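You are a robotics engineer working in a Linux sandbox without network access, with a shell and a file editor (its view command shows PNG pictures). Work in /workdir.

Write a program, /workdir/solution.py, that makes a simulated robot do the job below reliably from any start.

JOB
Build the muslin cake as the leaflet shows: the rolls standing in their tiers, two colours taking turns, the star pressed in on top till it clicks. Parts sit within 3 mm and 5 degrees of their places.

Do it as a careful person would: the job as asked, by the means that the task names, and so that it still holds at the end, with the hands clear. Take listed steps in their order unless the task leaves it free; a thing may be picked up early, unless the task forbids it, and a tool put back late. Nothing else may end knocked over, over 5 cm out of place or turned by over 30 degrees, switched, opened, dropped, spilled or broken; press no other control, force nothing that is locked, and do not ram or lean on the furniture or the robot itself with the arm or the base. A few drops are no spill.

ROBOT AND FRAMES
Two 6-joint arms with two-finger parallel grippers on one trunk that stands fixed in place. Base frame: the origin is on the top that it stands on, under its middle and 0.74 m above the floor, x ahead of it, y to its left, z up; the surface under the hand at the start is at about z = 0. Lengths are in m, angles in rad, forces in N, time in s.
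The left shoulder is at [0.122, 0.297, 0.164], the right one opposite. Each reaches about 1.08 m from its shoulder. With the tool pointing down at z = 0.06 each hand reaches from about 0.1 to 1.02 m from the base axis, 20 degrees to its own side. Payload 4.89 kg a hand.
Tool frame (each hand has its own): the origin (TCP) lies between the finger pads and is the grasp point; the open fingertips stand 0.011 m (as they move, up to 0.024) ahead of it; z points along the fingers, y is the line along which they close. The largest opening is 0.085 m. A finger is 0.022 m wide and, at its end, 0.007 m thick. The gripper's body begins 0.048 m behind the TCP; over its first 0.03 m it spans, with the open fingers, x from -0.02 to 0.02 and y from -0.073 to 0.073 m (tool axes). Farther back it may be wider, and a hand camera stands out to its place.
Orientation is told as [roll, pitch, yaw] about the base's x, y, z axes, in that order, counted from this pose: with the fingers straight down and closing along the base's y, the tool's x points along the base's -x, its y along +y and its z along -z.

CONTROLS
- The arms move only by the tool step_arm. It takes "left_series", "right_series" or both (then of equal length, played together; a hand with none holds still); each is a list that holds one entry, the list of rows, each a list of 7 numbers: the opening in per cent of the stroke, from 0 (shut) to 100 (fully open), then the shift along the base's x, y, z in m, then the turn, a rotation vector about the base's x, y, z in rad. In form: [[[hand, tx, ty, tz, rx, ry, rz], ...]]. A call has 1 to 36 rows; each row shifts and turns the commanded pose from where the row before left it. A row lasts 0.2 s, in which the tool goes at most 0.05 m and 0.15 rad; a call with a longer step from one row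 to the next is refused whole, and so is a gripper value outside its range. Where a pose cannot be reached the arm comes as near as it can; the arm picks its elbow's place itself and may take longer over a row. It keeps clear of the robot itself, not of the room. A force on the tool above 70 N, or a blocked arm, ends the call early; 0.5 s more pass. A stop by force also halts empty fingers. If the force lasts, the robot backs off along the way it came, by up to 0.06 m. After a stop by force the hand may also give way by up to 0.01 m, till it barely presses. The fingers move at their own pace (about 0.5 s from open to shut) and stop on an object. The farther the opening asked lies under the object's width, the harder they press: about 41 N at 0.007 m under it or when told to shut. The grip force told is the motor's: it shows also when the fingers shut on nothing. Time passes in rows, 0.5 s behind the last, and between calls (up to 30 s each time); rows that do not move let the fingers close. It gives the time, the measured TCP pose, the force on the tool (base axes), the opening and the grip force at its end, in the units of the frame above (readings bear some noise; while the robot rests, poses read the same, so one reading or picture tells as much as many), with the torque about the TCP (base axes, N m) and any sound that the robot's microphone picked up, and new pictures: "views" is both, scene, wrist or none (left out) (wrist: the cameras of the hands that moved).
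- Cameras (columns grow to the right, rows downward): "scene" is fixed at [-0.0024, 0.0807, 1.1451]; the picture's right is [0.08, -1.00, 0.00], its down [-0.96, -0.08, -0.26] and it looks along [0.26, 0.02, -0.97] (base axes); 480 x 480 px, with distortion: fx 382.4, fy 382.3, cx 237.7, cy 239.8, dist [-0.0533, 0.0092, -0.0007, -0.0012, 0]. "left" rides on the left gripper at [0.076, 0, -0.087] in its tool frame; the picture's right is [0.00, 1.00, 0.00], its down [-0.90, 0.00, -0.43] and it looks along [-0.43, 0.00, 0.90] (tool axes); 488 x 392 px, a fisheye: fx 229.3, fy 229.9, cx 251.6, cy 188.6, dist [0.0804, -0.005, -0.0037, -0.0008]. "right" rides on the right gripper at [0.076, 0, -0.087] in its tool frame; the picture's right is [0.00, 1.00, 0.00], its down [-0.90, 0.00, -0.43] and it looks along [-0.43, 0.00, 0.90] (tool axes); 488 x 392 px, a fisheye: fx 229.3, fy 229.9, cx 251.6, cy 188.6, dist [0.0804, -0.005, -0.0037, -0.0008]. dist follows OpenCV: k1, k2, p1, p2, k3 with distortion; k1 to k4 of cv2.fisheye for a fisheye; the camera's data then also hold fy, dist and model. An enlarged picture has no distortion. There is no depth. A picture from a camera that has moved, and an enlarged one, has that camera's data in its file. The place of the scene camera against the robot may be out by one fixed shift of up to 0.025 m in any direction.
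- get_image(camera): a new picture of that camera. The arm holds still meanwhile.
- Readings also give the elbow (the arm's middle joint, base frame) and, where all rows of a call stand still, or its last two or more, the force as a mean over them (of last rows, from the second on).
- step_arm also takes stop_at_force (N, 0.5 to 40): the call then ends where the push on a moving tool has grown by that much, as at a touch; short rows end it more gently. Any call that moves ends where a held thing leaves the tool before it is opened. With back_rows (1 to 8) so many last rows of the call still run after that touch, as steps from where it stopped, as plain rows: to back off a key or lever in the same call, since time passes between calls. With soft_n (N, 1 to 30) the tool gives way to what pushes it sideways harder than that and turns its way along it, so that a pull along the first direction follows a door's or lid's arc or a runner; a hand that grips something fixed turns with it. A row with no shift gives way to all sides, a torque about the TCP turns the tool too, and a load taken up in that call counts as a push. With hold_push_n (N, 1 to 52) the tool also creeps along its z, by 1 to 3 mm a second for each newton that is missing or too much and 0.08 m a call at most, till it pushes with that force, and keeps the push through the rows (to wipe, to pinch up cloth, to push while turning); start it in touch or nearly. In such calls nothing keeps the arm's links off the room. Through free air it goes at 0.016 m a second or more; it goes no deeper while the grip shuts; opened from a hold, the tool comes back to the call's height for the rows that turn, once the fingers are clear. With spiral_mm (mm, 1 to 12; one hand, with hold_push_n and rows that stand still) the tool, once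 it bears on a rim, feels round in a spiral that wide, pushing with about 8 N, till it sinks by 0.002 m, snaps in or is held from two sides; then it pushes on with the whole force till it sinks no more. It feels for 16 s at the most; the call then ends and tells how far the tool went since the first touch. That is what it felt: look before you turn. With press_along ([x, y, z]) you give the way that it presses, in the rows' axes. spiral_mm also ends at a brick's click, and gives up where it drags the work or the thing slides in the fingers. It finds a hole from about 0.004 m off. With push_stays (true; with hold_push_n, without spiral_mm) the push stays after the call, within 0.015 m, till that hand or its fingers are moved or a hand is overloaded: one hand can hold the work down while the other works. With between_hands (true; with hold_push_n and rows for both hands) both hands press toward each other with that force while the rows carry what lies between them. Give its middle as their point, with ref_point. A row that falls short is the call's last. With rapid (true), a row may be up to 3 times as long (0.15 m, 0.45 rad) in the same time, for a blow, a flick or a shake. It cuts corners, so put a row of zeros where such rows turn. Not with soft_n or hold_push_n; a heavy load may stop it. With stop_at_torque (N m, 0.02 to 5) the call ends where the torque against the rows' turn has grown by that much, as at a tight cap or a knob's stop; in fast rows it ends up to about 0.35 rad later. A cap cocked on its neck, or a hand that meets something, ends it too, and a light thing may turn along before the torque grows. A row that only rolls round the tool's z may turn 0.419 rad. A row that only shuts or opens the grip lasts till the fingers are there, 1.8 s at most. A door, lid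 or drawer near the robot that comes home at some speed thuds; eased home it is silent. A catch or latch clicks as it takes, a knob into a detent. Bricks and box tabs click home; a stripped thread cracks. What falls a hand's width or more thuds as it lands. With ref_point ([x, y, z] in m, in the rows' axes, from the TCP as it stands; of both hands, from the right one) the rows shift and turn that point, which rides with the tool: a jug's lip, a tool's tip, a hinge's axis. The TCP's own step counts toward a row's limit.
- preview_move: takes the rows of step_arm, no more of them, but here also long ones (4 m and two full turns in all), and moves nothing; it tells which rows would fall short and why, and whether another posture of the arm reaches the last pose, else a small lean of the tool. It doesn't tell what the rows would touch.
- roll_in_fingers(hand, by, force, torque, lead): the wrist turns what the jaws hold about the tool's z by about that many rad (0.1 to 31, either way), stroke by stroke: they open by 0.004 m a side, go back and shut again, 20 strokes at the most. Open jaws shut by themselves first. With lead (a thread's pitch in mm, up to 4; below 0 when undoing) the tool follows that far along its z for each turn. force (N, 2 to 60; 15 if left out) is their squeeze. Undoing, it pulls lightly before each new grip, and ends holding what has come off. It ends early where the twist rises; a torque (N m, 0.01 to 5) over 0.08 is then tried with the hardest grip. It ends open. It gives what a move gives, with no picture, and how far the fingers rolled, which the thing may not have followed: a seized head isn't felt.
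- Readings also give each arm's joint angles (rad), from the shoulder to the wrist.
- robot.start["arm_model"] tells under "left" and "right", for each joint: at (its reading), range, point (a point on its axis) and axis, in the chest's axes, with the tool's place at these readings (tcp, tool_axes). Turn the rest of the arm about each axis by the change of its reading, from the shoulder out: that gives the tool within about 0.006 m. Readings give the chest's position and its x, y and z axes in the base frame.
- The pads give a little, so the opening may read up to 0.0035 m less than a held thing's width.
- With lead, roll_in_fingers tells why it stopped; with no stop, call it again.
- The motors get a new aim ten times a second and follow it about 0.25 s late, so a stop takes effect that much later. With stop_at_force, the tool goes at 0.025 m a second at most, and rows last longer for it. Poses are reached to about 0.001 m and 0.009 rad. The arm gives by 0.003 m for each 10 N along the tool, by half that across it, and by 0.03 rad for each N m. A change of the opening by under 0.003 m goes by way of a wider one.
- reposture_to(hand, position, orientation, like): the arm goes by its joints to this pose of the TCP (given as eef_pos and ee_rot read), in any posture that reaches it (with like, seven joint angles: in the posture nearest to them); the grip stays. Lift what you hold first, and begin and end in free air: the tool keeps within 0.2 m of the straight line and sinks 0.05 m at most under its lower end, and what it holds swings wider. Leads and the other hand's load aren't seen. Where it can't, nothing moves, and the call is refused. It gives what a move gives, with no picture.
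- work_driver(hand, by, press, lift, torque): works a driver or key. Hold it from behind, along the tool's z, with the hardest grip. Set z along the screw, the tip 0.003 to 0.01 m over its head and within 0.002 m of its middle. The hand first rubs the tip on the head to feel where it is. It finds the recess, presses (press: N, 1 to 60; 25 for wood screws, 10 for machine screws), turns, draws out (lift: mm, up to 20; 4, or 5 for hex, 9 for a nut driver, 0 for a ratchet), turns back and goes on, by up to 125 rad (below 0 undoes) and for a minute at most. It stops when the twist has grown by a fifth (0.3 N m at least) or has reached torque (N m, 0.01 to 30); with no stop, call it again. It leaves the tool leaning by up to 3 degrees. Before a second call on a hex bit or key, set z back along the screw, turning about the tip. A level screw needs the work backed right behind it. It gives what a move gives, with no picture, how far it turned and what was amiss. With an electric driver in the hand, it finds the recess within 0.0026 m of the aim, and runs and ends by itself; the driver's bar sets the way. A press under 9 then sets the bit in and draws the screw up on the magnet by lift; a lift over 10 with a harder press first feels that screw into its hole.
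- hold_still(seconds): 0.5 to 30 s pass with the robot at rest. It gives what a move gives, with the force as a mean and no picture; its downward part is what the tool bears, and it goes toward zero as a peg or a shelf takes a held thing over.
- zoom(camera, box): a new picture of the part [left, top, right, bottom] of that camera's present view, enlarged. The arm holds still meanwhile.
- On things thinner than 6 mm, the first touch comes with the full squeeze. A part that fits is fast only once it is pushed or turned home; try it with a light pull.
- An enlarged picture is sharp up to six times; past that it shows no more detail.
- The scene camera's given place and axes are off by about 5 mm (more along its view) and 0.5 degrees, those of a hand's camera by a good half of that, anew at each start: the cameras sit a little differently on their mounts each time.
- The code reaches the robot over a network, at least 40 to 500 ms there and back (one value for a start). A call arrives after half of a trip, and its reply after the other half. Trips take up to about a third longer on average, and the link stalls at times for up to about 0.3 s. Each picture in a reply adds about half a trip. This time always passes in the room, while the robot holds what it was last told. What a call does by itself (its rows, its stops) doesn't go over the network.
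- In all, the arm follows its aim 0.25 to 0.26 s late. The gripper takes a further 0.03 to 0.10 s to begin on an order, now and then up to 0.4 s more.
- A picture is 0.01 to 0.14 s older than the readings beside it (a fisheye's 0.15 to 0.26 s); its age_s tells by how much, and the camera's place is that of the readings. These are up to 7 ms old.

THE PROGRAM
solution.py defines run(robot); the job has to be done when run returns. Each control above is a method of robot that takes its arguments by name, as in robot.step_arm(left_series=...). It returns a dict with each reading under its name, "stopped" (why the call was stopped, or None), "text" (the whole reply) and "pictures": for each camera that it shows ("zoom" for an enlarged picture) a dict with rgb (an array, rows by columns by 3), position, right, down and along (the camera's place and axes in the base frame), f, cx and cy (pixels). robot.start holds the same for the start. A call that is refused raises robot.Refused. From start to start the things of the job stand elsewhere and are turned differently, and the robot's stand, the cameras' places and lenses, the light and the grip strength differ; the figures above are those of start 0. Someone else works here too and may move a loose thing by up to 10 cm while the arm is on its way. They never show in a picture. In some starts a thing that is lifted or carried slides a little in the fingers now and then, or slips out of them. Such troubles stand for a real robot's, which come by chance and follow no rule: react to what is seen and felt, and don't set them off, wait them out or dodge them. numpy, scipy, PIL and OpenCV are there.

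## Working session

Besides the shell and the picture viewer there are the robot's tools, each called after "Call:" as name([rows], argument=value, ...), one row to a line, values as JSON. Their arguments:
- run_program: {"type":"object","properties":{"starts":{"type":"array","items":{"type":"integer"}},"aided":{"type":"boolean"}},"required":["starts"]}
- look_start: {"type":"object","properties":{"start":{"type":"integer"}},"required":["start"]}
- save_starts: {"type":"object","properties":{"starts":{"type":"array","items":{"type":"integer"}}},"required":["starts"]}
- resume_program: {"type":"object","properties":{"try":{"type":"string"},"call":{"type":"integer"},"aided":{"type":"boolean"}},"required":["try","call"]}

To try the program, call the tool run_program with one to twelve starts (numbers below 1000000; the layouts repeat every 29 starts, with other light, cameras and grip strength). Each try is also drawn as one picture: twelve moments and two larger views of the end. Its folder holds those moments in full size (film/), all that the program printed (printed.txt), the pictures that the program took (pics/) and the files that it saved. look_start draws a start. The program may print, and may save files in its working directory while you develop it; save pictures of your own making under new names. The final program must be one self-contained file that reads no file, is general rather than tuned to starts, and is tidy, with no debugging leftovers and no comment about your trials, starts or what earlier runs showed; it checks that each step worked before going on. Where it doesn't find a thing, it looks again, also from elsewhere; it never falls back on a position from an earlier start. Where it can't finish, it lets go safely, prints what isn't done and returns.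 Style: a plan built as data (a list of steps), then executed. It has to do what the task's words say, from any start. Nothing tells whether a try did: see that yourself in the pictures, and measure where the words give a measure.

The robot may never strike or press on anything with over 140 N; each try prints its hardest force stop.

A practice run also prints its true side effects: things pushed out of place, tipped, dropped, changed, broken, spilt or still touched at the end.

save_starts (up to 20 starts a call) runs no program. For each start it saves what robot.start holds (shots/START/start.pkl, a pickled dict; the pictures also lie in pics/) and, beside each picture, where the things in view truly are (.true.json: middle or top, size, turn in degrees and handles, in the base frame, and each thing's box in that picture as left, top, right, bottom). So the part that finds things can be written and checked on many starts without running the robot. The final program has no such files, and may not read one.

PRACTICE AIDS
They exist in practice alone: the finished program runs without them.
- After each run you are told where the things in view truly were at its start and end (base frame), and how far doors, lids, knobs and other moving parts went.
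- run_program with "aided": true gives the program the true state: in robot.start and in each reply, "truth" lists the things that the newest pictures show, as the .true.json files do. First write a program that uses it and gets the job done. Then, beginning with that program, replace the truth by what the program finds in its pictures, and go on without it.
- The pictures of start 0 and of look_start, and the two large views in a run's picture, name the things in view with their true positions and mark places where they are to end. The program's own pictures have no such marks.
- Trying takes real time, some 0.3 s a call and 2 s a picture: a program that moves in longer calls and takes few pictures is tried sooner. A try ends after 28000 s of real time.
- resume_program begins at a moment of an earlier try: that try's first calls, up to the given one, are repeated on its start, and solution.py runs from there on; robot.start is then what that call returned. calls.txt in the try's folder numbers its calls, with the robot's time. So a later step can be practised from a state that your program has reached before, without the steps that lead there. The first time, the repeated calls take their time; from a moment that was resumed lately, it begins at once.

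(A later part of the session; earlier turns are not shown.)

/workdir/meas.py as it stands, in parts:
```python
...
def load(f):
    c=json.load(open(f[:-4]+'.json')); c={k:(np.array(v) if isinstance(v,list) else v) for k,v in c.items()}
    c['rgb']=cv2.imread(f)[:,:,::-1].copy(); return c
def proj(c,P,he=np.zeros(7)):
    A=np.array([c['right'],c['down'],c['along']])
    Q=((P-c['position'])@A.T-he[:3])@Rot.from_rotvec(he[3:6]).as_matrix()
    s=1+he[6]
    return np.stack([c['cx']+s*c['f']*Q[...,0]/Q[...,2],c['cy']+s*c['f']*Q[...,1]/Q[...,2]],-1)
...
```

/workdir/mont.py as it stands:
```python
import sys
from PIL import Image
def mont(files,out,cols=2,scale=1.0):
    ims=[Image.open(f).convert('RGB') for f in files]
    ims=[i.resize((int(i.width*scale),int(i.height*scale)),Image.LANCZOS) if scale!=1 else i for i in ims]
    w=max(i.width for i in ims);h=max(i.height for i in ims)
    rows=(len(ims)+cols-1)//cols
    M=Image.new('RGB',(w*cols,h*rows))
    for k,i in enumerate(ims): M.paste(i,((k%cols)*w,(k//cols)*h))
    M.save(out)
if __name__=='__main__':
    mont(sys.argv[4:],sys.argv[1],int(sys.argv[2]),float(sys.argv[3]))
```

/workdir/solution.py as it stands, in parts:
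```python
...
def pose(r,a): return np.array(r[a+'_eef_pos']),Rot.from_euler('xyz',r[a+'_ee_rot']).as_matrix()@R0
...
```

View /workdir/pics/m1.png

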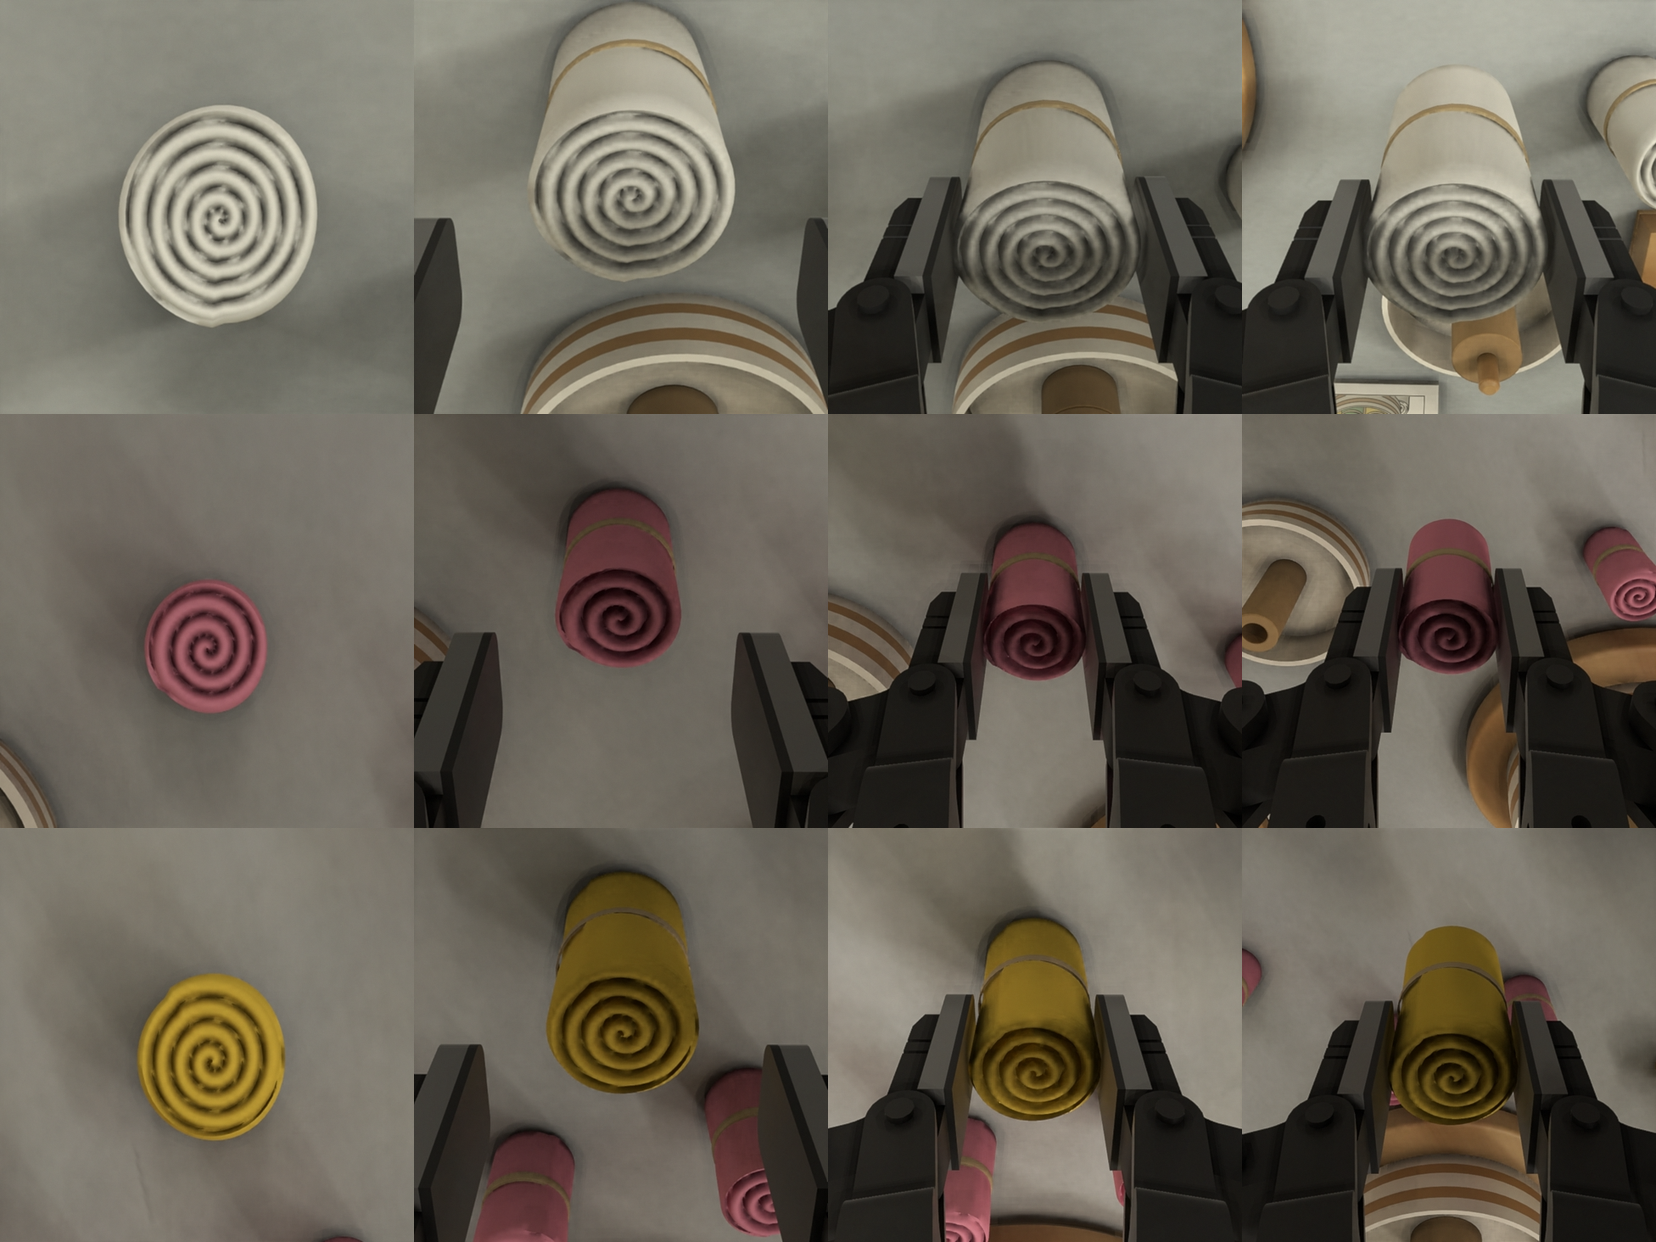

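```bash
cd /workdir
grep -n -A3 "0.054\]" runs/006_start4/printed.txt | cut -c1-260 | tail -12; grep -n "121.4" runs/006_start4/calls.txt; cat > spi.py <<'E'
import glob,numpy as np,cv2
from meas import load,proj
from scipy.ndimage import map_coordinates
from scipy.optimize import minimize
from scipy.spatial.transform import Rotation as Rot
F=sorted(glob.glob('runs/006_start4/pics/*zoom.png'))
HE={'l':np.array([-1.86,1.34,2.22,-1.95,-1.81,-1.19,0])*1e-3,'r':np.array([-0.3,-0.14,-3.48,-2.97,1.86,0.27,0])*1e-3}
items=[([.283,.141],.075,.022,'l'),([.318,-.26],.044,.0135,'r'),([.2,-.26],.058,.0165,'r')]
out=[]
for k,(c,h,r,a) in enumerate(items):
    c0=load(F[4*k]); g=np.arange(-r*1.1,r*1.1,.0001); X,Y=np.meshgrid(g,g)
    im=np.log(c0['rgb'].astype(float).sum(2)+10)
    def corr(cam,im,x,y,z,p,hand,tx=0,ty=0,rin=.002,rout=r-.003):
        rr,th=np.meshgrid(np.arange(rin,rout,.0003),np.arange(0,6.283,.1))
        P=np.stack([rr*np.cos(th),rr*np.sin(th),0*rr],-1)@Rot.from_rotvec([tx,ty,0]).as_matrix().T+[x,y,z]
        u=proj(cam,P,HE[a]); v=map_coordinates(im,[u[...,1],u[...,0]],order=1); v=v-v.mean(1,keepdims=True)
        return abs(np.mean(v*np.exp(1j*(2*np.pi*rr/p+hand*th))))/v.std()*1.414
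    best=max((corr(c0,im,c[0]+dx,c[1]+dy,h,p,hand),dx,dy,p,hand) for dx in np.arange(-.002,.0021,.0007) for dy in np.arange(-.002,.0021,.0007) for p in np.arange(.003,.0045,.0002) for hand in (1,-1))
    s=minimize(lambda v:-corr(c0,im,c[0]+v[0]*1e-3,c[1]+v[1]*1e-3,h,v[2]*1e-3,best[4]),np.array(best[1:4])*1e3,method='Nelder-Mead'); print(k,best[4],s.x,s.fun)
    pitch=s.x[2]*1e-3
    for j in range(4):
        cam=load(F[4*k+j]); im=np.log(cam['rgb'].astype(float).sum(2)+10); z0=h+(.076 if j==3 else 0)
        f=lambda v:-corr(cam,im,c[0]+v[0]*1e-3,c[1]+v[1]*1e-3,z0+v[2]*1e-3,pitch,best[4],v[3]*.02,v[4]*.02)
        b=min(((f([dx,dy,0,0,0]),dx,dy) for dx in np.arange(-3,3.1,.7) for dy in np.arange(-3,3.1,.7)))
        s2=minimize(lambda v:f([v[0],v[1],0,0,0]),b[1:],method='Powell')
        s3=minimize(f,[*s2.x,0,0,0],method='BFGS',options={'eps':.02}); print('   view',j,np.round(s2.x,2),round(s2.fun,3),'5dof',np.round(s3.x[:3],2),np.round(np.degrees(s3.x[3:]*.02),2),round(s3.fun,3))
    u=proj(c0,np.stack([X+c[0]+s.x[0]*1e-3,Y+c[1]+s.x[1]*1e-3,0*X+h],-1),HE[a]).astype(np.float32)
    o=cv2.remap(c0['rgb'],u[...,0],u[...,1],cv2.INTER_LINEAR); m=int(r*1.1/.0001); cv2.circle(o,(m,m),int(r/.0001),(255,0,0),1); out.append(cv2.resize(o,(400,400)))
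cv2.imwrite('pics/a.png',np.hstack(out)[:,:,::-1])
E
python3 spi.py
```

```text
47:go right [ 0.318 -0.26   0.054] err mm [0.5 0.2 0.8] rot [ 0.001 -0.006  0.001] F [-1.0, 0.3, 0.7] w 0.027 34.7 t 89.7 None
48-go right [ 0.318 -0.26   0.04 ] err mm [0.1 0.2 8.9] rot [ 0.001 -0.005  0.001] F [0.3, -0.4, 1.3] w 0.027 34.7 t 91.4 stopped in row 5 (right hand): the force on the tool changed by as much as was asked; the commanded pose now lies on the row's line, as fa
49-clock: 91.4
50-left_eef_pos: [0.3009, 0.3993, 0.3004]
--
76:go right [ 0.2   -0.26   0.054] err mm [ 0.1 -0.1 10.1] rot [ 0.003 -0.003  0.001] F [-0.3, 0.5, -0.6] w 0.0327 34.5 t 121.4 None
77-clock: 121.4
78-left_eef_pos: [0.3009, 0.3993, 0.3003]
79-left_ee_rot: [0.005, 0.004, -0.002]
96:96 121.4 s step_arm
0 -1 [0.4924902  0.22585187 4.05832635] -0.8698090015951927
   view 0 [0.49 0.23] -0.87 5dof [0.49 0.23 0.  ] [0. 0.] -0.87
   view 1 [-0.28  0.21] -0.849 5dof [-0.05  0.26 -0.41] [-2.58 -1.18] -0.863
   view 2 [-0.84  1.  ] -0.76 5dof [ 1.97  1.1  -3.52] [-2.09 -3.5 ] -0.819
   view 3 [-0.12 -0.1 ] -0.775 5dof [ 3.5   0.03 -4.48] [-0.97 -3.28] -0.84
1 -1 [-0.25995414 -0.07626321  4.13167072] -0.9352450727191893
   view 0 [-0.26 -0.08] -0.935 5dof [-0.26 -0.08  0.  ] [0. 0.] -0.935
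   view 1 [0.64 0.65] -0.889 5dof [0.64 0.65 0.  ] [0. 0.] -0.889
   view 2 [0.87 1.3 ] -0.842 5dof [0.5  0.42 1.04] [ 4.99 -1.05] -0.858
   view 3 [-0.25 -0.1 ] -0.831 5dof [-0.51 -0.75  0.74] [ 4.48 -0.65] -0.845
2 -1 [-0.45857442  0.23374866  4.11651457] -0.910496015863208
   view 0 [-0.46  0.23] -0.91 5dof [-0.46  0.23  0.  ] [0. 0.] -0.91
   view 1 [0.36 1.16] -0.884 5dof [0.14 0.6  0.98] [ 1.44 -0.79] -0.888
   view 2 [0.6  1.48] -0.796 5dof [ 0.57  1.45 -0.1 ] [ 3.89 -1.82] -0.835
   view 3 [0.48 3.06] -0.79 5dof [0.44 2.97 0.03] [ 3.32 -1.75] -0.82
```

View /workdir/pics/a.png

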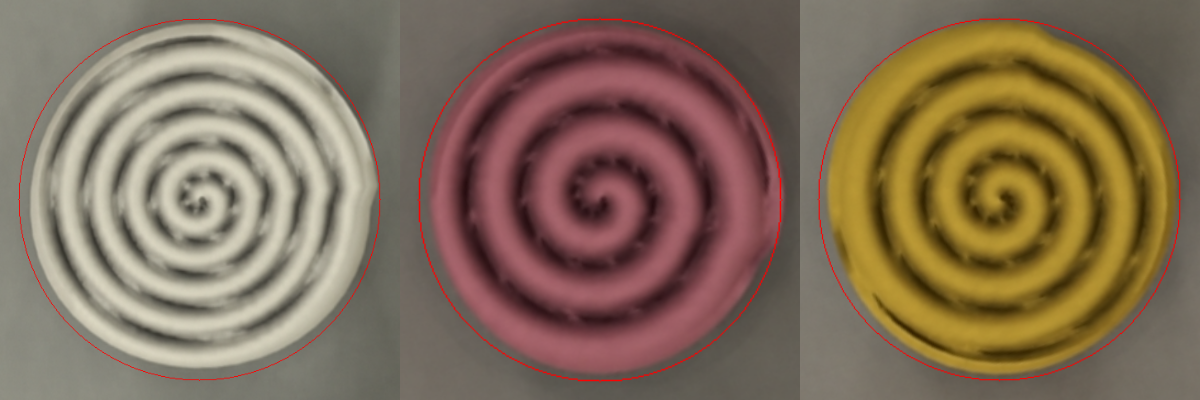

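```bash
cd /workdir
mkdir -p src; cat > src/10_body.py <<'E'
"""Builds the muslin cake of the leaflet with two arms and their hand cameras."""
import itertools
from collections import namedtuple
from dataclasses import dataclass

import cv2
import numpy as np
from scipy.ndimage import map_coordinates
from scipy.optimize import least_squares, minimize
from scipy.spatial.transform import Rotation

# ----------------------------------------------------------------- geometry

UP = np.array([0.0, 0.0, 1.0])
FINGERS_DOWN = np.diag([-1.0, 1.0, -1.0])


class Setback(Exception):
    """Something did not go as meant; the step may be tried again."""


def wrap(angle):
    return (angle + np.pi) % (2 * np.pi) - np.pi


def heading(angle):
    return np.array([np.cos(angle), np.sin(angle), 0.0])


def bearing(vector):
    return np.arctan2(vector[1], vector[0])


def apart(a, b):
    """Distance in the plane of the table."""
    return np.hypot(a[0] - b[0], a[1] - b[1])


def turn(rotvec):
    return cv2.Rodrigues(np.asarray(rotvec, float))[0]


def turn_between(old, new):
    return Rotation.from_matrix(new @ old.T).as_rotvec()


class Pose(namedtuple("Pose", "p yaw lean", defaults=(0.0,))):
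    """Tool pose: fingers down, leaned about the closing line, then turned about the vertical."""

    @property
    def axes(self):
        c, s, cl, sl = np.cos(self.yaw), np.sin(self.yaw), np.cos(self.lean), np.sin(self.lean)
        return np.array([[-c * cl, -s, -c * sl], [-s * cl, c, -s * sl], [sl, 0.0, -cl]])

    def shifted(self, by):
        return self._replace(p=self.p + by)

    def at_height(self, z):
        return self._replace(p=np.array([self.p[0], self.p[1], z]))


def pose_with(local, world, yaw, lean=0.0):
    """The pose that brings a point of the tool frame to a point of the room."""
    return Pose(np.asarray(world) - Pose(0, yaw, lean).axes @ local, yaw, lean)


# ---------------------------------------------------------------- the robot

STROKE = 0.0853
CAMERA = np.array([0.076, 0.0, -0.087])
CAMERA_DIP = 0.445
UPPER_ARM, FOREARM, SIDESTEP, WRIST, HAND = 0.425, 0.392, 0.134, 0.1, 0.242


def fingertip(opening):
    """How far the fingertips stand ahead of the TCP."""
    return np.sqrt(0.0572 ** 2 - (opening / 2 - 0.005) ** 2) - 0.033


def balls(a, b, radius, count):
    """A rod as a row of balls (x, y, z, radius)."""
    a, b = np.asarray(a, float), np.asarray(b, float)
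    return np.c_[a + np.linspace(0, 1, count)[:, None] * (b - a), np.full(count, radius)]


def hand_balls(opening):
    """Gripper and camera in the tool frame."""
    half, tip = opening / 2, fingertip(opening)
    rods = [balls([0, 0, -0.088], [0, 0, -0.14], 0.04, 3),
            balls([0.04, 0, -0.11], [0.082, 0, -0.1], 0.024, 3)]
    for s in (-1, 1):
        for x in (-0.0075, 0.0, 0.0075):
            rods.append(balls([x, s * (half + 0.0035), tip - 0.0035],
                              [x, s * (half + 0.0035), tip - 0.034], 0.004, 4))
        for x in (-0.004, 0.004):
            rods.append(balls([x, s * (half + 0.0075), tip - 0.013],
                              [x, s * (half + 0.0075), tip - 0.034], 0.007, 3))
        rods.append(balls([0, s * (half + 0.014), tip - 0.05],
                          [0, s * (0.045 + half / 3), -0.068], 0.016, 3))
    return np.vstack(rods)


def carried(local, pose):
    return np.c_[pose.p + local[:, :3] @ pose.axes.T, local[:, 3]]


def ball_gap(a, b):
    distance = np.linalg.norm(a[:, None, :3] - b[None, :, :3], axis=2)
    return (distance - a[:, None, 3] - b[None, :, 3]).min()


def pillar_gap(a, pillars):
    """Least gap between balls and upright cylinders (x, y, radius, top)."""
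    out = np.hypot(a[:, None, 0] - pillars[:, 0], a[:, None, 1] - pillars[:, 1]) - pillars[:, 2]
    over = a[:, None, 2] - pillars[:, 3]
    return (np.hypot(np.maximum(out, 0), np.maximum(over, 0)) - a[:, None, 3]).min()


MAST = np.vstack([balls([0, 0, 0.01], [0, 0, 0.1], 0.052, 4),
                  balls([-0.05, 0, 0.11], [-0.11, 0, 0.11], 0.04, 2),
                  balls([-0.01, 0, 0.14], [-0.27, 0, 1.0], 0.028, 24)])


class Kinematics:
    """One arm in its working posture: elbow up, hand beyond the wrist."""

    def __init__(self, start, name):
        self.side = 1.0 if name == "right" else -1.0
        self.base = np.add(start["chest position"], start["arm_model"][name]["point"][0])
        self.limits = np.array(start["arm_model"][name]["range"])
        self.column = balls(self.base * [1, 1, 0.1], self.base, 0.066, 4)

    def facing(self, p):
        """Bearing of the arm's plane when the wrist is over p."""
        offset = np.arcsin(SIDESTEP / max(apart(p, self.base), SIDESTEP))
        return bearing(p - self.base) - self.side * offset

    def ahead(self, facing, reach, z):
        """The point that lies so far out along the arm's plane."""
        aside = self.side * SIDESTEP * heading(facing + np.pi / 2)
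        return self.base * [1, 1, 0] + reach * heading(facing) + aside + z * UP

    def links(self, pose):
        """Balls round the arm (near links, far links), or None where it cannot take the pose."""
        across, _, along = pose.axes.T
        last = pose.p - HAND * along
        if apart(last, self.base) < SIDESTEP + 0.03:
            return None
        facing = wrap(self.facing(last))
        out, aside = heading(facing), self.side * heading(facing + np.pi / 2)
        pitch = np.arctan2(-along @ out, -along[2])
        forward = np.cos(pitch) * out - np.sin(pitch) * UP
        wrist = last - WRIST * forward - 0.127 * aside
        r, h = (wrist - self.base) @ out, wrist[2] - self.base[2]
        bend = (r * r + h * h - UPPER_ARM ** 2 - FOREARM ** 2) / (2 * UPPER_ARM * FOREARM)
        if not -0.955 < bend < 0.96 or abs(along @ aside) > 0.9:
            return None
        bend = np.arccos(bend)
        lift = np.arctan2(r, h) - np.arctan2(FOREARM * np.sin(bend), UPPER_ARM + FOREARM * np.cos(bend))
        roll = np.arctan2(self.side * across @ np.cross(along, forward), -across @ forward)
        joints = np.array([self.side * facing, lift, bend, lift + bend - pitch, -roll])
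        low, high = self.limits[[0, 1, 3, 4, 6]].T
        if (joints < low + 0.08).any() or (joints > high - 0.08).any():
            return None
        elbow = self.base + UPPER_ARM * (np.sin(lift) * out + np.cos(lift) * UP)
        near = np.vstack([balls(self.base + 0.07 * aside, self.base + 0.15 * aside, 0.064, 3),
                          balls(self.base + 0.138 * aside, elbow + 0.138 * aside, 0.056, 9)[1:]])
        far = np.vstack([balls(wrist - 0.02 * aside, wrist + 0.127 * aside, 0.044, 4),
                         balls(last - 0.12 * forward, last, 0.044, 4),
                         balls(last - 0.02 * along, last + 0.1 * along, 0.044, 4),
                         balls(elbow + 0.15 * aside, elbow, 0.062, 4),
                         balls(elbow, wrist, 0.046, 9)[1:-1]])
        return near, far
E
cat > /tmp/t.py <<'E'
import sys; sys.path.insert(0,'/workdir')
exec(open('/workdir/src/10_body.py').read())
import pickle
from PIL import Image
ims=[]
for s in (7,10,12,3,5,16):
    d=pickle.load(open(f'/workdir/shots/{s}/start.pkl','rb')); c=d['pictures']['scene']; im=c['rgb'].copy()
    B=[MAST]
    for a in ('left','right'):
        k=Kinematics(d,a); P=Pose(np.array(d[a+'_eef_pos']),d[a+'_ee_rot'][2]); n,f=k.links(P); B+=[n,f,k.column,carried(hand_balls(.085),P)]
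    for b in np.vstack(B):
        q=b[:3]-c['position']; z=q@c['along']
        if z<.15: continue
        x,y=q@c['right']/z,q@c['down']/z; r2=x*x+y*y; g=1+c['dist'][0]*r2+c['dist'][1]*r2*r2 if 'dist' in c else 1
        if r2<1.5: cv2.circle(im,(int(c['cx']+c['f']*x*g),int(c['cy']+c['f']*y*g)),int(c['f']*b[3]/z),(255,0,0),1)
    ims.append(im)
Image.fromarray(np.vstack([np.hstack(ims[:3]),np.hstack(ims[3:])])).save('/workdir/pics/a.png')
E
python3 /tmp/t.py
```

```text
(no output)
```

View /workdir/pics/a.png

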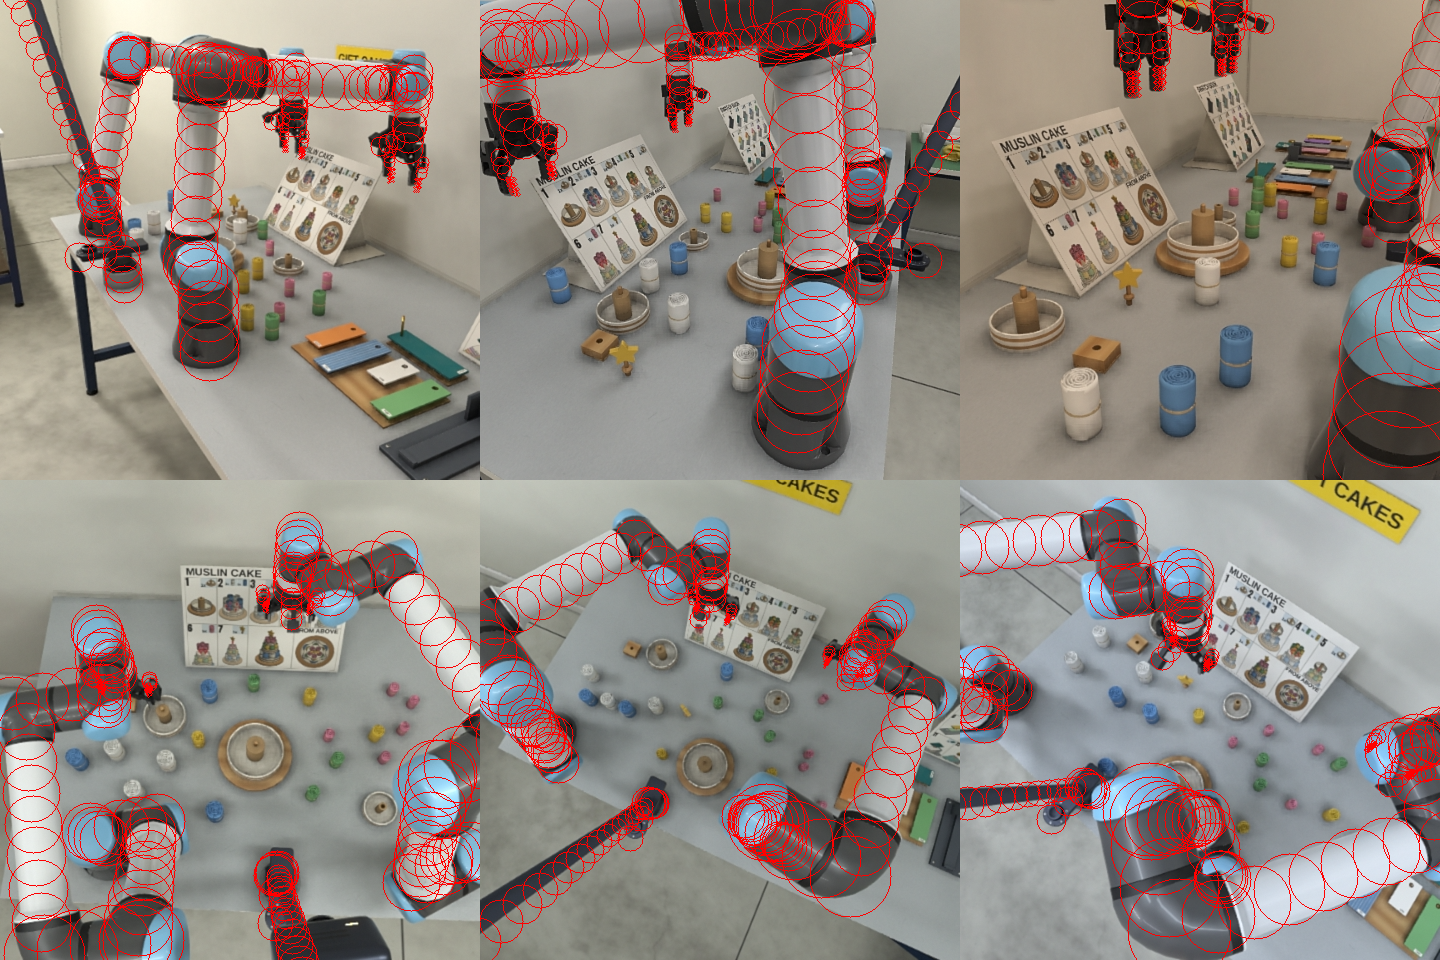

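```bash
cd /workdir; python3 - <<'E'
import pickle,numpy as np
from explib import pose
for s in range(20):
    d=pickle.load(open(f'shots/{s}/start.pkl','rb'))
    o=[]
    for a in ('left','right'):
        c=d['pictures'][a]; p,R=pose(d,a)
        o.append((np.round(R.T@(c['position']-p),3).tolist(),np.round(R.T@c['along'],2).tolist(),c['f'],c['cx'],c['cy'],c['rgb'].shape[:2],c.get('model'),d[a+'_ee_rot'],d[a+'_joint angles'][5]))
    print(s,o[0],o[1][:3] if s>2 else o[1])
E
```

```text
0 ([0.076, 0.0, -0.087], [-0.43, -0.0, 0.9], 229.3, 251.6, 188.6, (392, 488), 'fisheye', [0.0, 0.0, 0.0], 1.571) ([0.076, 0.001, -0.087], [-0.43, -0.0, 0.9], 229.3, 251.6, 188.6, (392, 488), 'fisheye', [0.0, -0.002, 0.0], 1.571)
1 ([0.076, -0.0, -0.087], [-0.43, 0.0, 0.9], 229.3, 251.6, 188.6, (392, 488), 'fisheye', [0.0, 0.0, 0.0], 1.571) ([0.076, -0.0, -0.087], [-0.43, 0.0, 0.9], 229.3, 251.6, 188.6, (392, 488), 'fisheye', [0.0, 0.0, 0.0], 1.571)
2 ([0.076, 0.001, -0.087], [-0.43, 0.0, 0.9], 229.3, 251.6, 188.6, (392, 488), 'fisheye', [0.0, 0.0, 0.0], 1.571) ([0.077, 0.0, -0.086], [-0.43, 0.0, 0.9], 229.3, 251.6, 188.6, (392, 488), 'fisheye', [0.0, 0.0, 0.0], 1.571)
3 ([0.077, 0.0, -0.087], [-0.43, -0.0, 0.9], 229.3, 251.6, 188.6, (392, 488), 'fisheye', [0.0, 0.0, 0.0], 1.571) ([0.076, 0.0, -0.086], [-0.43, -0.0, 0.9], 229.3)
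4 ([0.076, 0.0, -0.087], [-0.43, 0.0, 0.9], 229.3, 251.6, 188.6, (392, 488), 'fisheye', [0.0, 0.0, 0.0], 1.571) ([0.077, 0.0, -0.087], [-0.43, 0.0, 0.9], 229.3)
5 ([0.076, -0.0, -0.087], [-0.43, 0.0, 0.9], 229.3, 251.6, 188.6, (392, 488), 'fisheye', [0.0, 0.0, 0.0], 1.571) ([0.076, -0.0, -0.086], [-0.43, 0.0, 0.9], 229.3)
6 ([0.076, 0.0, -0.087], [-0.43, -0.0, 0.9], 229.3, 251.6, 188.6, (392, 488), 'fisheye', [0.0, 0.0, 0.0], 1.571) ([0.076, 0.0, -0.087], [-0.43, 0.0, 0.9], 229.3)
7 ([0.076, 0.0, -0.087], [-0.43, 0.0, 0.9], 229.3, 251.6, 188.6, (392, 488), 'fisheye', [0.0, 0.0, 0.0], 1.571) ([0.076, 0.0, -0.086], [-0.43, 0.0, 0.9], 229.3)
8 ([0.077, 0.0, -0.087], [-0.43, 0.0, 0.9], 229.3, 251.6, 188.6, (392, 488), 'fisheye', [0.0, 0.0, 0.0], 1.571) ([0.077, 0.0, -0.087], [-0.43, 0.0, 0.9], 229.3)
9 ([0.076, 0.001, -0.087], [-0.43, 0.0, 0.9], 229.3, 251.6, 188.6, (392, 488), 'fisheye', [-0.002, 0.001, 0.0], 1.571) ([0.077, 0.0, -0.086], [-0.43, 0.0, 0.9], 229.3)
10 ([0.076, 0.001, -0.087], [-0.43, -0.0, 0.9], 229.3, 251.6, 188.6, (392, 488), 'fisheye', [0.0, 0.0, 0.0], 1.571) ([0.076, 0.0, -0.085], [-0.43, -0.0, 0.9], 229.3)
11 ([0.077, -0.0, -0.087], [-0.43, -0.0, 0.9], 229.3, 251.6, 188.6, (392, 488), 'fisheye', [0.0, 0.0, 0.0], 1.571) ([0.077, -0.001, -0.086], [-0.43, -0.0, 0.9], 229.3)
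12 ([0.076, 0.0, -0.087], [-0.43, 0.0, 0.9], 229.3, 251.6, 188.6, (392, 488), 'fisheye', [0.0, 0.0, 0.0], 1.571) ([0.076, 0.0, -0.086], [-0.43, 0.0, 0.9], 229.3)
13 ([0.076, -0.0, -0.087], [-0.43, 0.0, 0.9], 229.3, 251.6, 188.6, (392, 488), 'fisheye', [0.0, 0.0, 0.0], 1.571) ([0.076, 0.001, -0.086], [-0.43, 0.0, 0.9], 229.3)
14 ([0.077, 0.0, -0.087], [-0.43, 0.0, 0.9], 229.3, 251.6, 188.6, (392, 488), 'fisheye', [0.0, 0.0, 0.0], 1.571) ([0.076, 0.001, -0.086], [-0.43, 0.0, 0.9], 229.3)
15 ([0.076, 0.001, -0.087], [-0.43, -0.0, 0.9], 229.3, 251.6, 188.6, (392, 488), 'fisheye', [0.0, 0.0, 0.0], 1.571) ([0.076, 0.0, -0.087], [-0.43, 0.0, 0.9], 229.3)
16 ([0.077, 0.001, -0.086], [-0.43, -0.0, 0.9], 229.3, 251.6, 188.6, (392, 488), 'fisheye', [0.0, 0.0, 0.0], 1.571) ([0.077, 0.0, -0.086], [-0.43, -0.0, 0.9], 229.3)
17 ([0.077, 0.001, -0.087], [-0.43, 0.0, 0.9], 229.3, 251.6, 188.6, (392, 488), 'fisheye', [0.0, 0.0, 0.0], 1.571) ([0.077, 0.0, -0.086], [-0.43, 0.0, 0.9], 229.3)
18 ([0.077, 0.0, -0.087], [-0.43, -0.0, 0.9], 229.3, 251.6, 188.6, (392, 488), 'fisheye', [0.0, 0.0, 0.0], 1.571) ([0.077, -0.0, -0.086], [-0.43, -0.0, 0.9], 229.3)
19 ([0.076, 0.0, -0.087], [-0.43, -0.0, 0.9], 229.3, 251.6, 188.6, (392, 488), 'fisheye', [0.0, 0.0, 0.0], 1.571) ([0.077, 0.0, -0.086], [-0.43, -0.0, 0.9], 229.3)
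```

```bash
cd /workdir; python3 - <<'E'
s=open('src/10_body.py').read()
s=s.replace("balls([-0.05, 0, 0.11], [-0.11, 0, 0.11], 0.04, 2),\n                  balls([-0.01, 0, 0.14], [-0.27, 0, 1.0], 0.028, 24)])","balls([0.045, 0, 0.11], [-0.11, 0, 0.11], 0.036, 6),\n                  balls([-0.01, 0, 0.14], [-0.28, 0, 1.0], 0.03, 24)])")
open('src/10_body.py','w').write(s)
E
cat > src/20_view.py <<'E'


# ----------------------------------------------------------------- pictures

class View:
    """A picture with its camera; mount corrects the camera's shift and turn on the hand."""

    def __init__(self, picture, mount=np.zeros(6)):
        self.picture = picture
        self.rgb = picture["rgb"]
        given = np.column_stack([picture["right"], picture["down"], picture["along"]])
        self.centre = picture["position"] + given @ mount[:3]
        self.axes = given @ turn(mount[3:])
        self.focal = np.array([picture["f"], picture.get("fy", picture["f"])])
        self.middle = np.array([picture["cx"], picture["cy"]])

    def pixels(self, points):
        q = (np.asarray(points) - self.centre) @ self.axes
        if self.picture.get("model") != "fisheye":
            return self.middle + self.focal * q[..., :2] / np.maximum(q[..., 2:], 1e-3)
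        r = np.hypot(q[..., 0], q[..., 1])[..., None] + 1e-9
        angle = np.minimum(np.arctan2(r, q[..., 2:]), 1.5)
        angle = angle * np.polyval([*self.picture["dist"][::-1], 1], angle * angle)
        return self.middle + self.focal * q[..., :2] * angle / r

    def sample(self, image, points):
        """The image's values where these points show; beyond its edge the edge goes on."""
        uv = self.pixels(points)
        return map_coordinates(image, [uv[..., 1], uv[..., 0]], order=1, mode="nearest")

    def unfold(self, image, grid):
        """The image laid out over a grid of points; zero beyond its edge."""
        return cv2.remap(image, self.pixels(grid).astype(np.float32), None, cv2.INTER_LINEAR)

    def metres_per_pixel(self, point):
        return np.linalg.norm(point - self.centre) / self.focal[0]
E
cat > src/50_arm.py <<'E'


# ------------------------------------------------------------------- moving

ROW_SHIFT, ROW_TURN, MOST_ROWS = 0.04, 0.14, 36
TUCKED = 0.3


def eased(rows):
    """Shares of a way, row by row, with a gentle start and end."""
    if rows <= 1:
        return np.ones(1)
    steps = np.r_[0.4, np.ones(int(np.ceil(max(rows - 1.4, 0)))), 0.7, 0.3]
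    return np.cumsum(steps) / steps.sum()


def straight(a, b, pace=ROW_SHIFT):
    """Poses row by row from a to b."""
    swing, tip = wrap(b.yaw - a.yaw), b.lean - a.lean
    rows = max(np.linalg.norm(b.p - a.p) / pace, np.hypot(swing, tip) / ROW_TURN)
    return [Pose(a.p + s * (b.p - a.p), a.yaw + s * swing, a.lean + s * tip) for s in eased(rows)]


class Arm(Kinematics):
    """Moves one arm and reads its sensors."""

    def __init__(self, robot, name):
        super().__init__(robot.start, name)
        self.robot, self.name = robot, name
        self.lens = robot.start["pictures"][name]
        self.mount = np.zeros(6)
        self.calibrated = False
        self.opening = STROKE
        self.load = np.zeros((0, 4))
        self.read(robot.start)
        self.aim_p, self.aim_axes = self.p, self.axes

    def read(self, reply):
        self.reply = reply
        self.p = np.array(reply[self.name + "_eef_pos"])
        self.axes = Rotation.from_euler("xyz", reply[self.name + "_ee_rot"]).as_matrix() @ FINGERS_DOWN
        self.width = reply[self.name + "_width"]
        self.force = np.array(reply[self.name + "_force"])

    @property
    def pose(self):
        across, closing, along = self.aim_axes.T
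        return Pose(self.aim_p, np.arctan2(-closing[0], closing[1]), np.arctan2(across[2], -along[2]))

    def rows(self, poses):
        p, axes, rows = self.aim_p, self.aim_axes, []
        for pose in poses:
            row = [100 * self.opening / STROKE, *(pose.p - p), *turn_between(axes, pose.axes)]
            rows.append([float(value) for value in row])
            p, axes = pose.p, pose.axes
        return {self.name + "_series": [rows]}

    def follow(self, poses, **options):
        """Goes through the poses; tells whether it came to the last one."""
        for first in range(0, len(poses), MOST_ROWS):
            part = poses[first:first + MOST_ROWS]
            self.read(self.robot.step_arm(**self.rows(part), **options))
            self.aim_p, self.aim_axes = part[-1].p, part[-1].axes
            if (self.reply["stopped"] or np.linalg.norm(self.p - self.aim_p) > 0.004
                    or np.linalg.norm(turn_between(self.axes, self.aim_axes)) > 0.03):
                self.aim_p, self.aim_axes = self.p, self.axes
                return False
        return True

    def go(self, pose, pace=ROW_SHIFT, **options):
        return self.follow(straight(self.pose, pose, pace), **options)

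    def set_opening(self, opening):
        self.opening = float(np.clip(opening, 0, STROKE))
        self.follow([self.pose])

    def allowed(self, poses):
        """Asks the robot whether it would follow this way."""
        picks = np.unique(np.linspace(0, len(poses) - 1, MOST_ROWS).round().astype(int))
        try:
            reply = self.robot.preview_move(**self.rows([poses[i] for i in picks]))
        except self.robot.Refused:
            return True
        return "short" not in reply["text"]

    def swing(self, a, b):
        """Poses row by row from a to b: a straight line, but round the arm's own foot."""
        ends = []
        for pose in (a, b):
            facing = wrap(self.facing(pose.p - HAND * pose.axes[:, 2]))
            angle = facing + wrap(bearing(pose.p - self.base) - facing)
            ends.append([angle, apart(pose.p, self.base), pose.p[2],
                         facing + wrap(pose.yaw - facing) - angle, pose.lean])
        s = np.linspace(0, 1, 60)
        angle, radius, z, yaw, lean = np.linspace(*ends, len(s)).T
        arc = max(abs(angle[-1] - angle[0]), 1e-4)
        chord = 0.0
        if arc < 3:
            chord = np.sin(arc) / (np.sin((1 - s) * arc) / radius[0] + np.sin(s * arc) / radius[-1])
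        radius = np.maximum(chord, np.minimum(radius, TUCKED))
        way = np.c_[self.base[0] + radius * np.cos(angle), self.base[1] + radius * np.sin(angle), z,
                    yaw + angle, lean]
        step = np.diff(way, axis=0)
        time = np.r_[0, np.cumsum(1e-6 + np.maximum(np.linalg.norm(step[:, :3], axis=1) / ROW_SHIFT,
                                                    np.linalg.norm(step[:, 3:], axis=1) / ROW_TURN))]
        rows = np.column_stack([np.interp(eased(time[-1]) * time[-1], time, column) for column in way.T])
        return [Pose(row[:3], row[3], row[4]) for row in rows]

    def look(self):
        return View(self.robot.get_image(camera=self.name)["pictures"][self.name], self.mount)

    def zoom(self, points):
        """An enlarged picture that takes in these points."""
        dip = turn([0, -CAMERA_DIP, 0])
        along = self.axes @ dip[:, 2]
        right = self.axes[:, 1]
        lens = dict(self.lens, position=self.p + self.axes @ CAMERA, right=right, along=along,
                    down=np.cross(along, right))
        uv = View(lens, self.mount).pixels(points).reshape(-1, 2)
        size = np.array(self.lens["rgb"].shape[1::-1])
        half = int(np.clip(np.ptp(uv, axis=0).max() / 2, 41, size.min() / 2 - 1))
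        u, v = np.clip((uv.min(0) + uv.max(0)) / 2, half, size - half).astype(int).tolist()
        reply = self.robot.zoom(camera=self.name, box=[u - half, v - half, u + half, v + half])
        return View(reply["pictures"]["zoom"], self.mount)
E
cat > /tmp/x.py <<'E'

import pickle
def run(robot):
    arms=[Arm(robot,n) for n in ('left','right')]; out=[]
    def to(arm,g):
        a=arm.pose; z=max(a.p[2],g.p[2])
        way=straight(a,a.at_height(z))+arm.swing(a.at_height(z),g.at_height(z))+straight(g.at_height(z),g)
        ok=arm.allowed(way); m=[arm.links(p) is not None for p in way]
        if not ok or not all(m): print('NOT',arm.name,g,ok,all(m))
        if ok and not arm.follow(way): print('short',arm.name,g,arm.reply['stopped'])
    def P(arm,a,reach,z,rel,lean):
        f=-arm.side*a; return Pose(arm.ahead(f,reach,z),f+rel,lean)
    for arm in arms: to(arm,P(arm,.6,.3,.36,0,0))
    for arm in arms:
        for v in ((-.25,.33,.33,0,0),(-.7,.36,.33,0,.15),(-.3,.36,.33,0,.75),(.5,.3,.33,0,.7),(.5,.33,.33,0,0),(1.2,.33,.33,0,0),(1.4,.33,.33,0,.7)):
            to(arm,P(arm,*v)); w=arm.look()
            out.append(dict(arm=arm.name,pic=w.picture,poses={b.name:(b.pose.p,b.pose.yaw,b.pose.lean) for b in arms},p=arm.p,axes=arm.axes))
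        to(arm,P(arm,1.6,.28,.5,0,0))
    pickle.dump(out,open('survey.pkl','wb'))
E
cat src/10_body.py src/20_view.py src/50_arm.py /tmp/x.py > solution.py
```

```text
(no output)
```

Call:
run_program(starts=[0,1,8])

```text
start 0: the program ran to its end; ended at 50 s after 50 calls; force stops 0; side effects: none; picture: runs/007_start0/film.png
truly, at the start (base frame, m): cake board middle [0.186, 0.093, 0.059], turned -16.0 degrees; rolled muslin middle [0.345, 0.318, 0.038], turned -23.0 degrees; rolled muslin middle [0.343, 0.42, 0.038], turned -41.0 degrees; rolled muslin middle [0.461, 0.068, 0.038], turned -128.0 degrees; rolled muslin middle [0.37, 0.553, 0.038], turned 33.0 degrees; rolled muslin middle [0.165, 0.381, 0.038], turned 91.0 degrees; rolled muslin middle [0.345, 0.165, 0.038], turned 171.0 degrees; wide cake tier middle [0.503, 0.311, 0.04], turned -86.0 degrees; rolled face cloth middle [0.141, -0.077, 0.029], turned -113.0 degrees; rolled face cloth middle [0.249, -0.127, 0.029], turned 33.0 degrees; rolled face cloth middle [0.326, -0.187, 0.029], turned 165.0 degrees; rolled face cloth middle [0.169, -0.149, 0.029], turned 67.0 degrees; rolled face cloth middle [0.212, -0.326, 0.029], turned 123.0 degrees; rolled face cloth middle [0.351, 0.099, 0.029], turned -47.0 degrees; narrow cake tier middle [0.485, -0.043, 0.025], turned 51.0 degrees; rolled sock middle [0.351, -0.104, 0.022], turned -43.0 degrees
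truly, at the end (base frame, m): cake board middle [0.186, 0.093, 0.059], turned -16.0 degrees; rolled muslin middle [0.345, 0.318, 0.038], turned -23.0 degrees; rolled muslin middle [0.343, 0.42, 0.038], turned -41.0 degrees; rolled muslin middle [0.461, 0.068, 0.038], turned -128.0 degrees; rolled muslin middle [0.37, 0.553, 0.038], turned 33.0 degrees; rolled muslin middle [0.165, 0.381, 0.038], turned 91.0 degrees; rolled muslin middle [0.345, 0.165, 0.038], turned 171.0 degrees; wide cake tier middle [0.503, 0.311, 0.04], turned -86.0 degrees; rolled face cloth middle [0.141, -0.077, 0.029], turned -113.0 degrees; rolled face cloth middle [0.249, -0.127, 0.029], turned 33.0 degrees; rolled face cloth middle [0.326, -0.187, 0.029], turned 165.0 degrees; rolled face cloth middle [0.169, -0.149, 0.029], turned 67.0 degrees; rolled face cloth middle [0.212, -0.326, 0.029], turned 123.0 degrees; rolled face cloth middle [0.351, 0.099, 0.029], turned -47.0 degrees; narrow cake tier middle [0.485, -0.043, 0.025], turned 51.0 degrees; rolled sock middle [0.351, -0.104, 0.022], turned -43.0 degrees
short left Pose(p=array([0.34658897, 0.20862243, 0.33      ]), yaw=-0.25, lean=0) None
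short left Pose(p=array([0.36432143, 0.18569764, 0.33      ]), yaw=-0.3, lean=0.75) None

start 1: the program ran to its end; ended at 64 s after 50 calls; force stops 0; side effects: none; picture: runs/007_start1/film.png
truly, at the start (base frame, m): cake board middle [0.407, 0.482, 0.059], turned 177.0 degrees; rolled muslin middle [0.323, 0.671, 0.038], turned -68.0 degrees; rolled muslin middle [0.249, 0.636, 0.038], turned 76.0 degrees; rolled muslin middle [0.058, 0.599, 0.038], turned -120.0 degrees; rolled muslin middle [0.348, 0.777, 0.038], turned -74.0 degrees; rolled muslin middle [0.355, 0.916, 0.038], turned -20.0 degrees; rolled muslin middle [0.079, 0.814, 0.038], turned -106.0 degrees; wide cake tier middle [0.45, 0.723, 0.04], turned -91.0 degrees; rolled face cloth middle [0.344, 0.06, 0.029], turned 83.0 degrees; rolled face cloth middle [0.252, 0.152, 0.029], turned -59.0 degrees; rolled face cloth middle [0.157, 0.289, 0.029], turned 135.0 degrees; rolled face cloth middle [0.257, 0.515, 0.029], turned -15.0 degrees; rolled face cloth middle [0.148, 0.172, 0.029], turned 10.0 degrees; rolled face cloth middle [0.519, 0.142, 0.029], turned -142.0 degrees; narrow cake tier middle [0.432, 0.282, 0.025], turned -94.0 degrees; rolled sock middle [0.267, 0.007, 0.022], turned 162.0 degrees
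truly, at the end (base frame, m): cake board middle [0.407, 0.482, 0.059], turned 177.0 degrees; rolled muslin middle [0.323, 0.671, 0.038], turned -68.0 degrees; rolled muslin middle [0.249, 0.636, 0.038], turned 76.0 degrees; rolled muslin middle [0.058, 0.599, 0.038], turned -120.0 degrees; rolled muslin middle [0.348, 0.777, 0.038], turned -74.0 degrees; rolled muslin middle [0.079, 0.814, 0.038], turned -106.0 degrees; wide cake tier middle [0.45, 0.723, 0.04], turned -91.0 degrees; rolled face cloth middle [0.344, 0.06, 0.029], turned 83.0 degrees; rolled face cloth middle [0.252, 0.152, 0.029], turned -59.0 degrees; rolled face cloth middle [0.157, 0.289, 0.029], turned 135.0 degrees; rolled face cloth middle [0.257, 0.515, 0.029], turned -15.0 degrees; rolled face cloth middle [0.148, 0.172, 0.029], turned 10.0 degrees; rolled face cloth middle [0.519, 0.142, 0.029], turned -142.0 degrees; narrow cake tier middle [0.432, 0.282, 0.025], turned -94.0 degrees; rolled sock middle [0.267, 0.007, 0.022], turned 162.0 degrees; rolled sock middle [0.214, 0.405, 0.022], turned -79.0 degrees

start 8: the program ran to its end; ended at 69 s after 50 calls; force stops 0; side effects: none; picture: runs/007_start8/film.png
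truly, at the start (base frame, m): cake board middle [0.252, 0.004, 0.059], turned -95.0 degrees; rolled muslin middle [0.233, 0.174, 0.038], turned -122.0 degrees; rolled muslin middle [0.233, 0.249, 0.038], turned 104.0 degrees; rolled muslin middle [0.394, 0.446, 0.038], turned -177.0 degrees; rolled muslin middle [0.003, 0.187, 0.038], turned 2.0 degrees; rolled muslin middle [0.214, 0.342, 0.038], turned -90.0 degrees; rolled muslin middle [0.148, 0.216, 0.038], turned 134.0 degrees; wide cake tier middle [0.402, 0.253, 0.04], turned -1.0 degrees; rolled face cloth middle [0.403, -0.069, 0.029], turned -28.0 degrees; rolled face cloth middle [0.327, -0.372, 0.029], turned 148.0 degrees; rolled face cloth middle [0.216, -0.412, 0.016], turned 107.0 degrees; rolled face cloth middle [0.26, -0.21, 0.029], turned -4.0 degrees; rolled face cloth middle [0.398, -0.28, 0.029], turned -167.0 degrees; rolled face cloth middle [0.377, -0.438, 0.029], turned 119.0 degrees; narrow cake tier middle [0.445, 0.084, 0.025], turned -90.0 degrees; rolled sock middle [0.471, -0.159, 0.022], turned -175.0 degrees
truly, at the end (base frame, m): cake board middle [0.252, 0.004, 0.059], turned -95.0 degrees; rolled muslin middle [0.233, 0.174, 0.038], turned -122.0 degrees; rolled muslin middle [0.233, 0.249, 0.038], turned 104.0 degrees; rolled muslin middle [0.394, 0.446, 0.038], turned -177.0 degrees; rolled muslin middle [0.003, 0.187, 0.038], turned 2.0 degrees; rolled muslin middle [0.214, 0.342, 0.038], turned -90.0 degrees; rolled muslin middle [0.148, 0.216, 0.038], turned 134.0 degrees; wide cake tier middle [0.402, 0.253, 0.04], turned -1.0 degrees; rolled face cloth middle [0.403, -0.069, 0.029], turned -28.0 degrees; rolled face cloth middle [0.327, -0.372, 0.029], turned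 148.0 degrees; rolled face cloth middle [0.216, -0.412, 0.016], turned 107.0 degrees; rolled face cloth middle [0.26, -0.21, 0.029], turned -4.0 degrees; rolled face cloth middle [0.398, -0.28, 0.029], turned -167.0 degrees; rolled face cloth middle [0.377, -0.438, 0.029], turned 119.0 degrees; narrow cake tier middle [0.445, 0.084, 0.025], turned -90.0 degrees; rolled sock middle [0.471, -0.159, 0.022], turned -175.0 degrees
```

```bash
cd /workdir; ls runs; python3 mont.py pics/m1.png 4 0.9 $(ls runs/*_start1/pics/*.png | grep -v 000_)
```

```text
002_start0
003_start2
004_start4
005_start4
006_start4
007_start0
007_start1
007_start8
```

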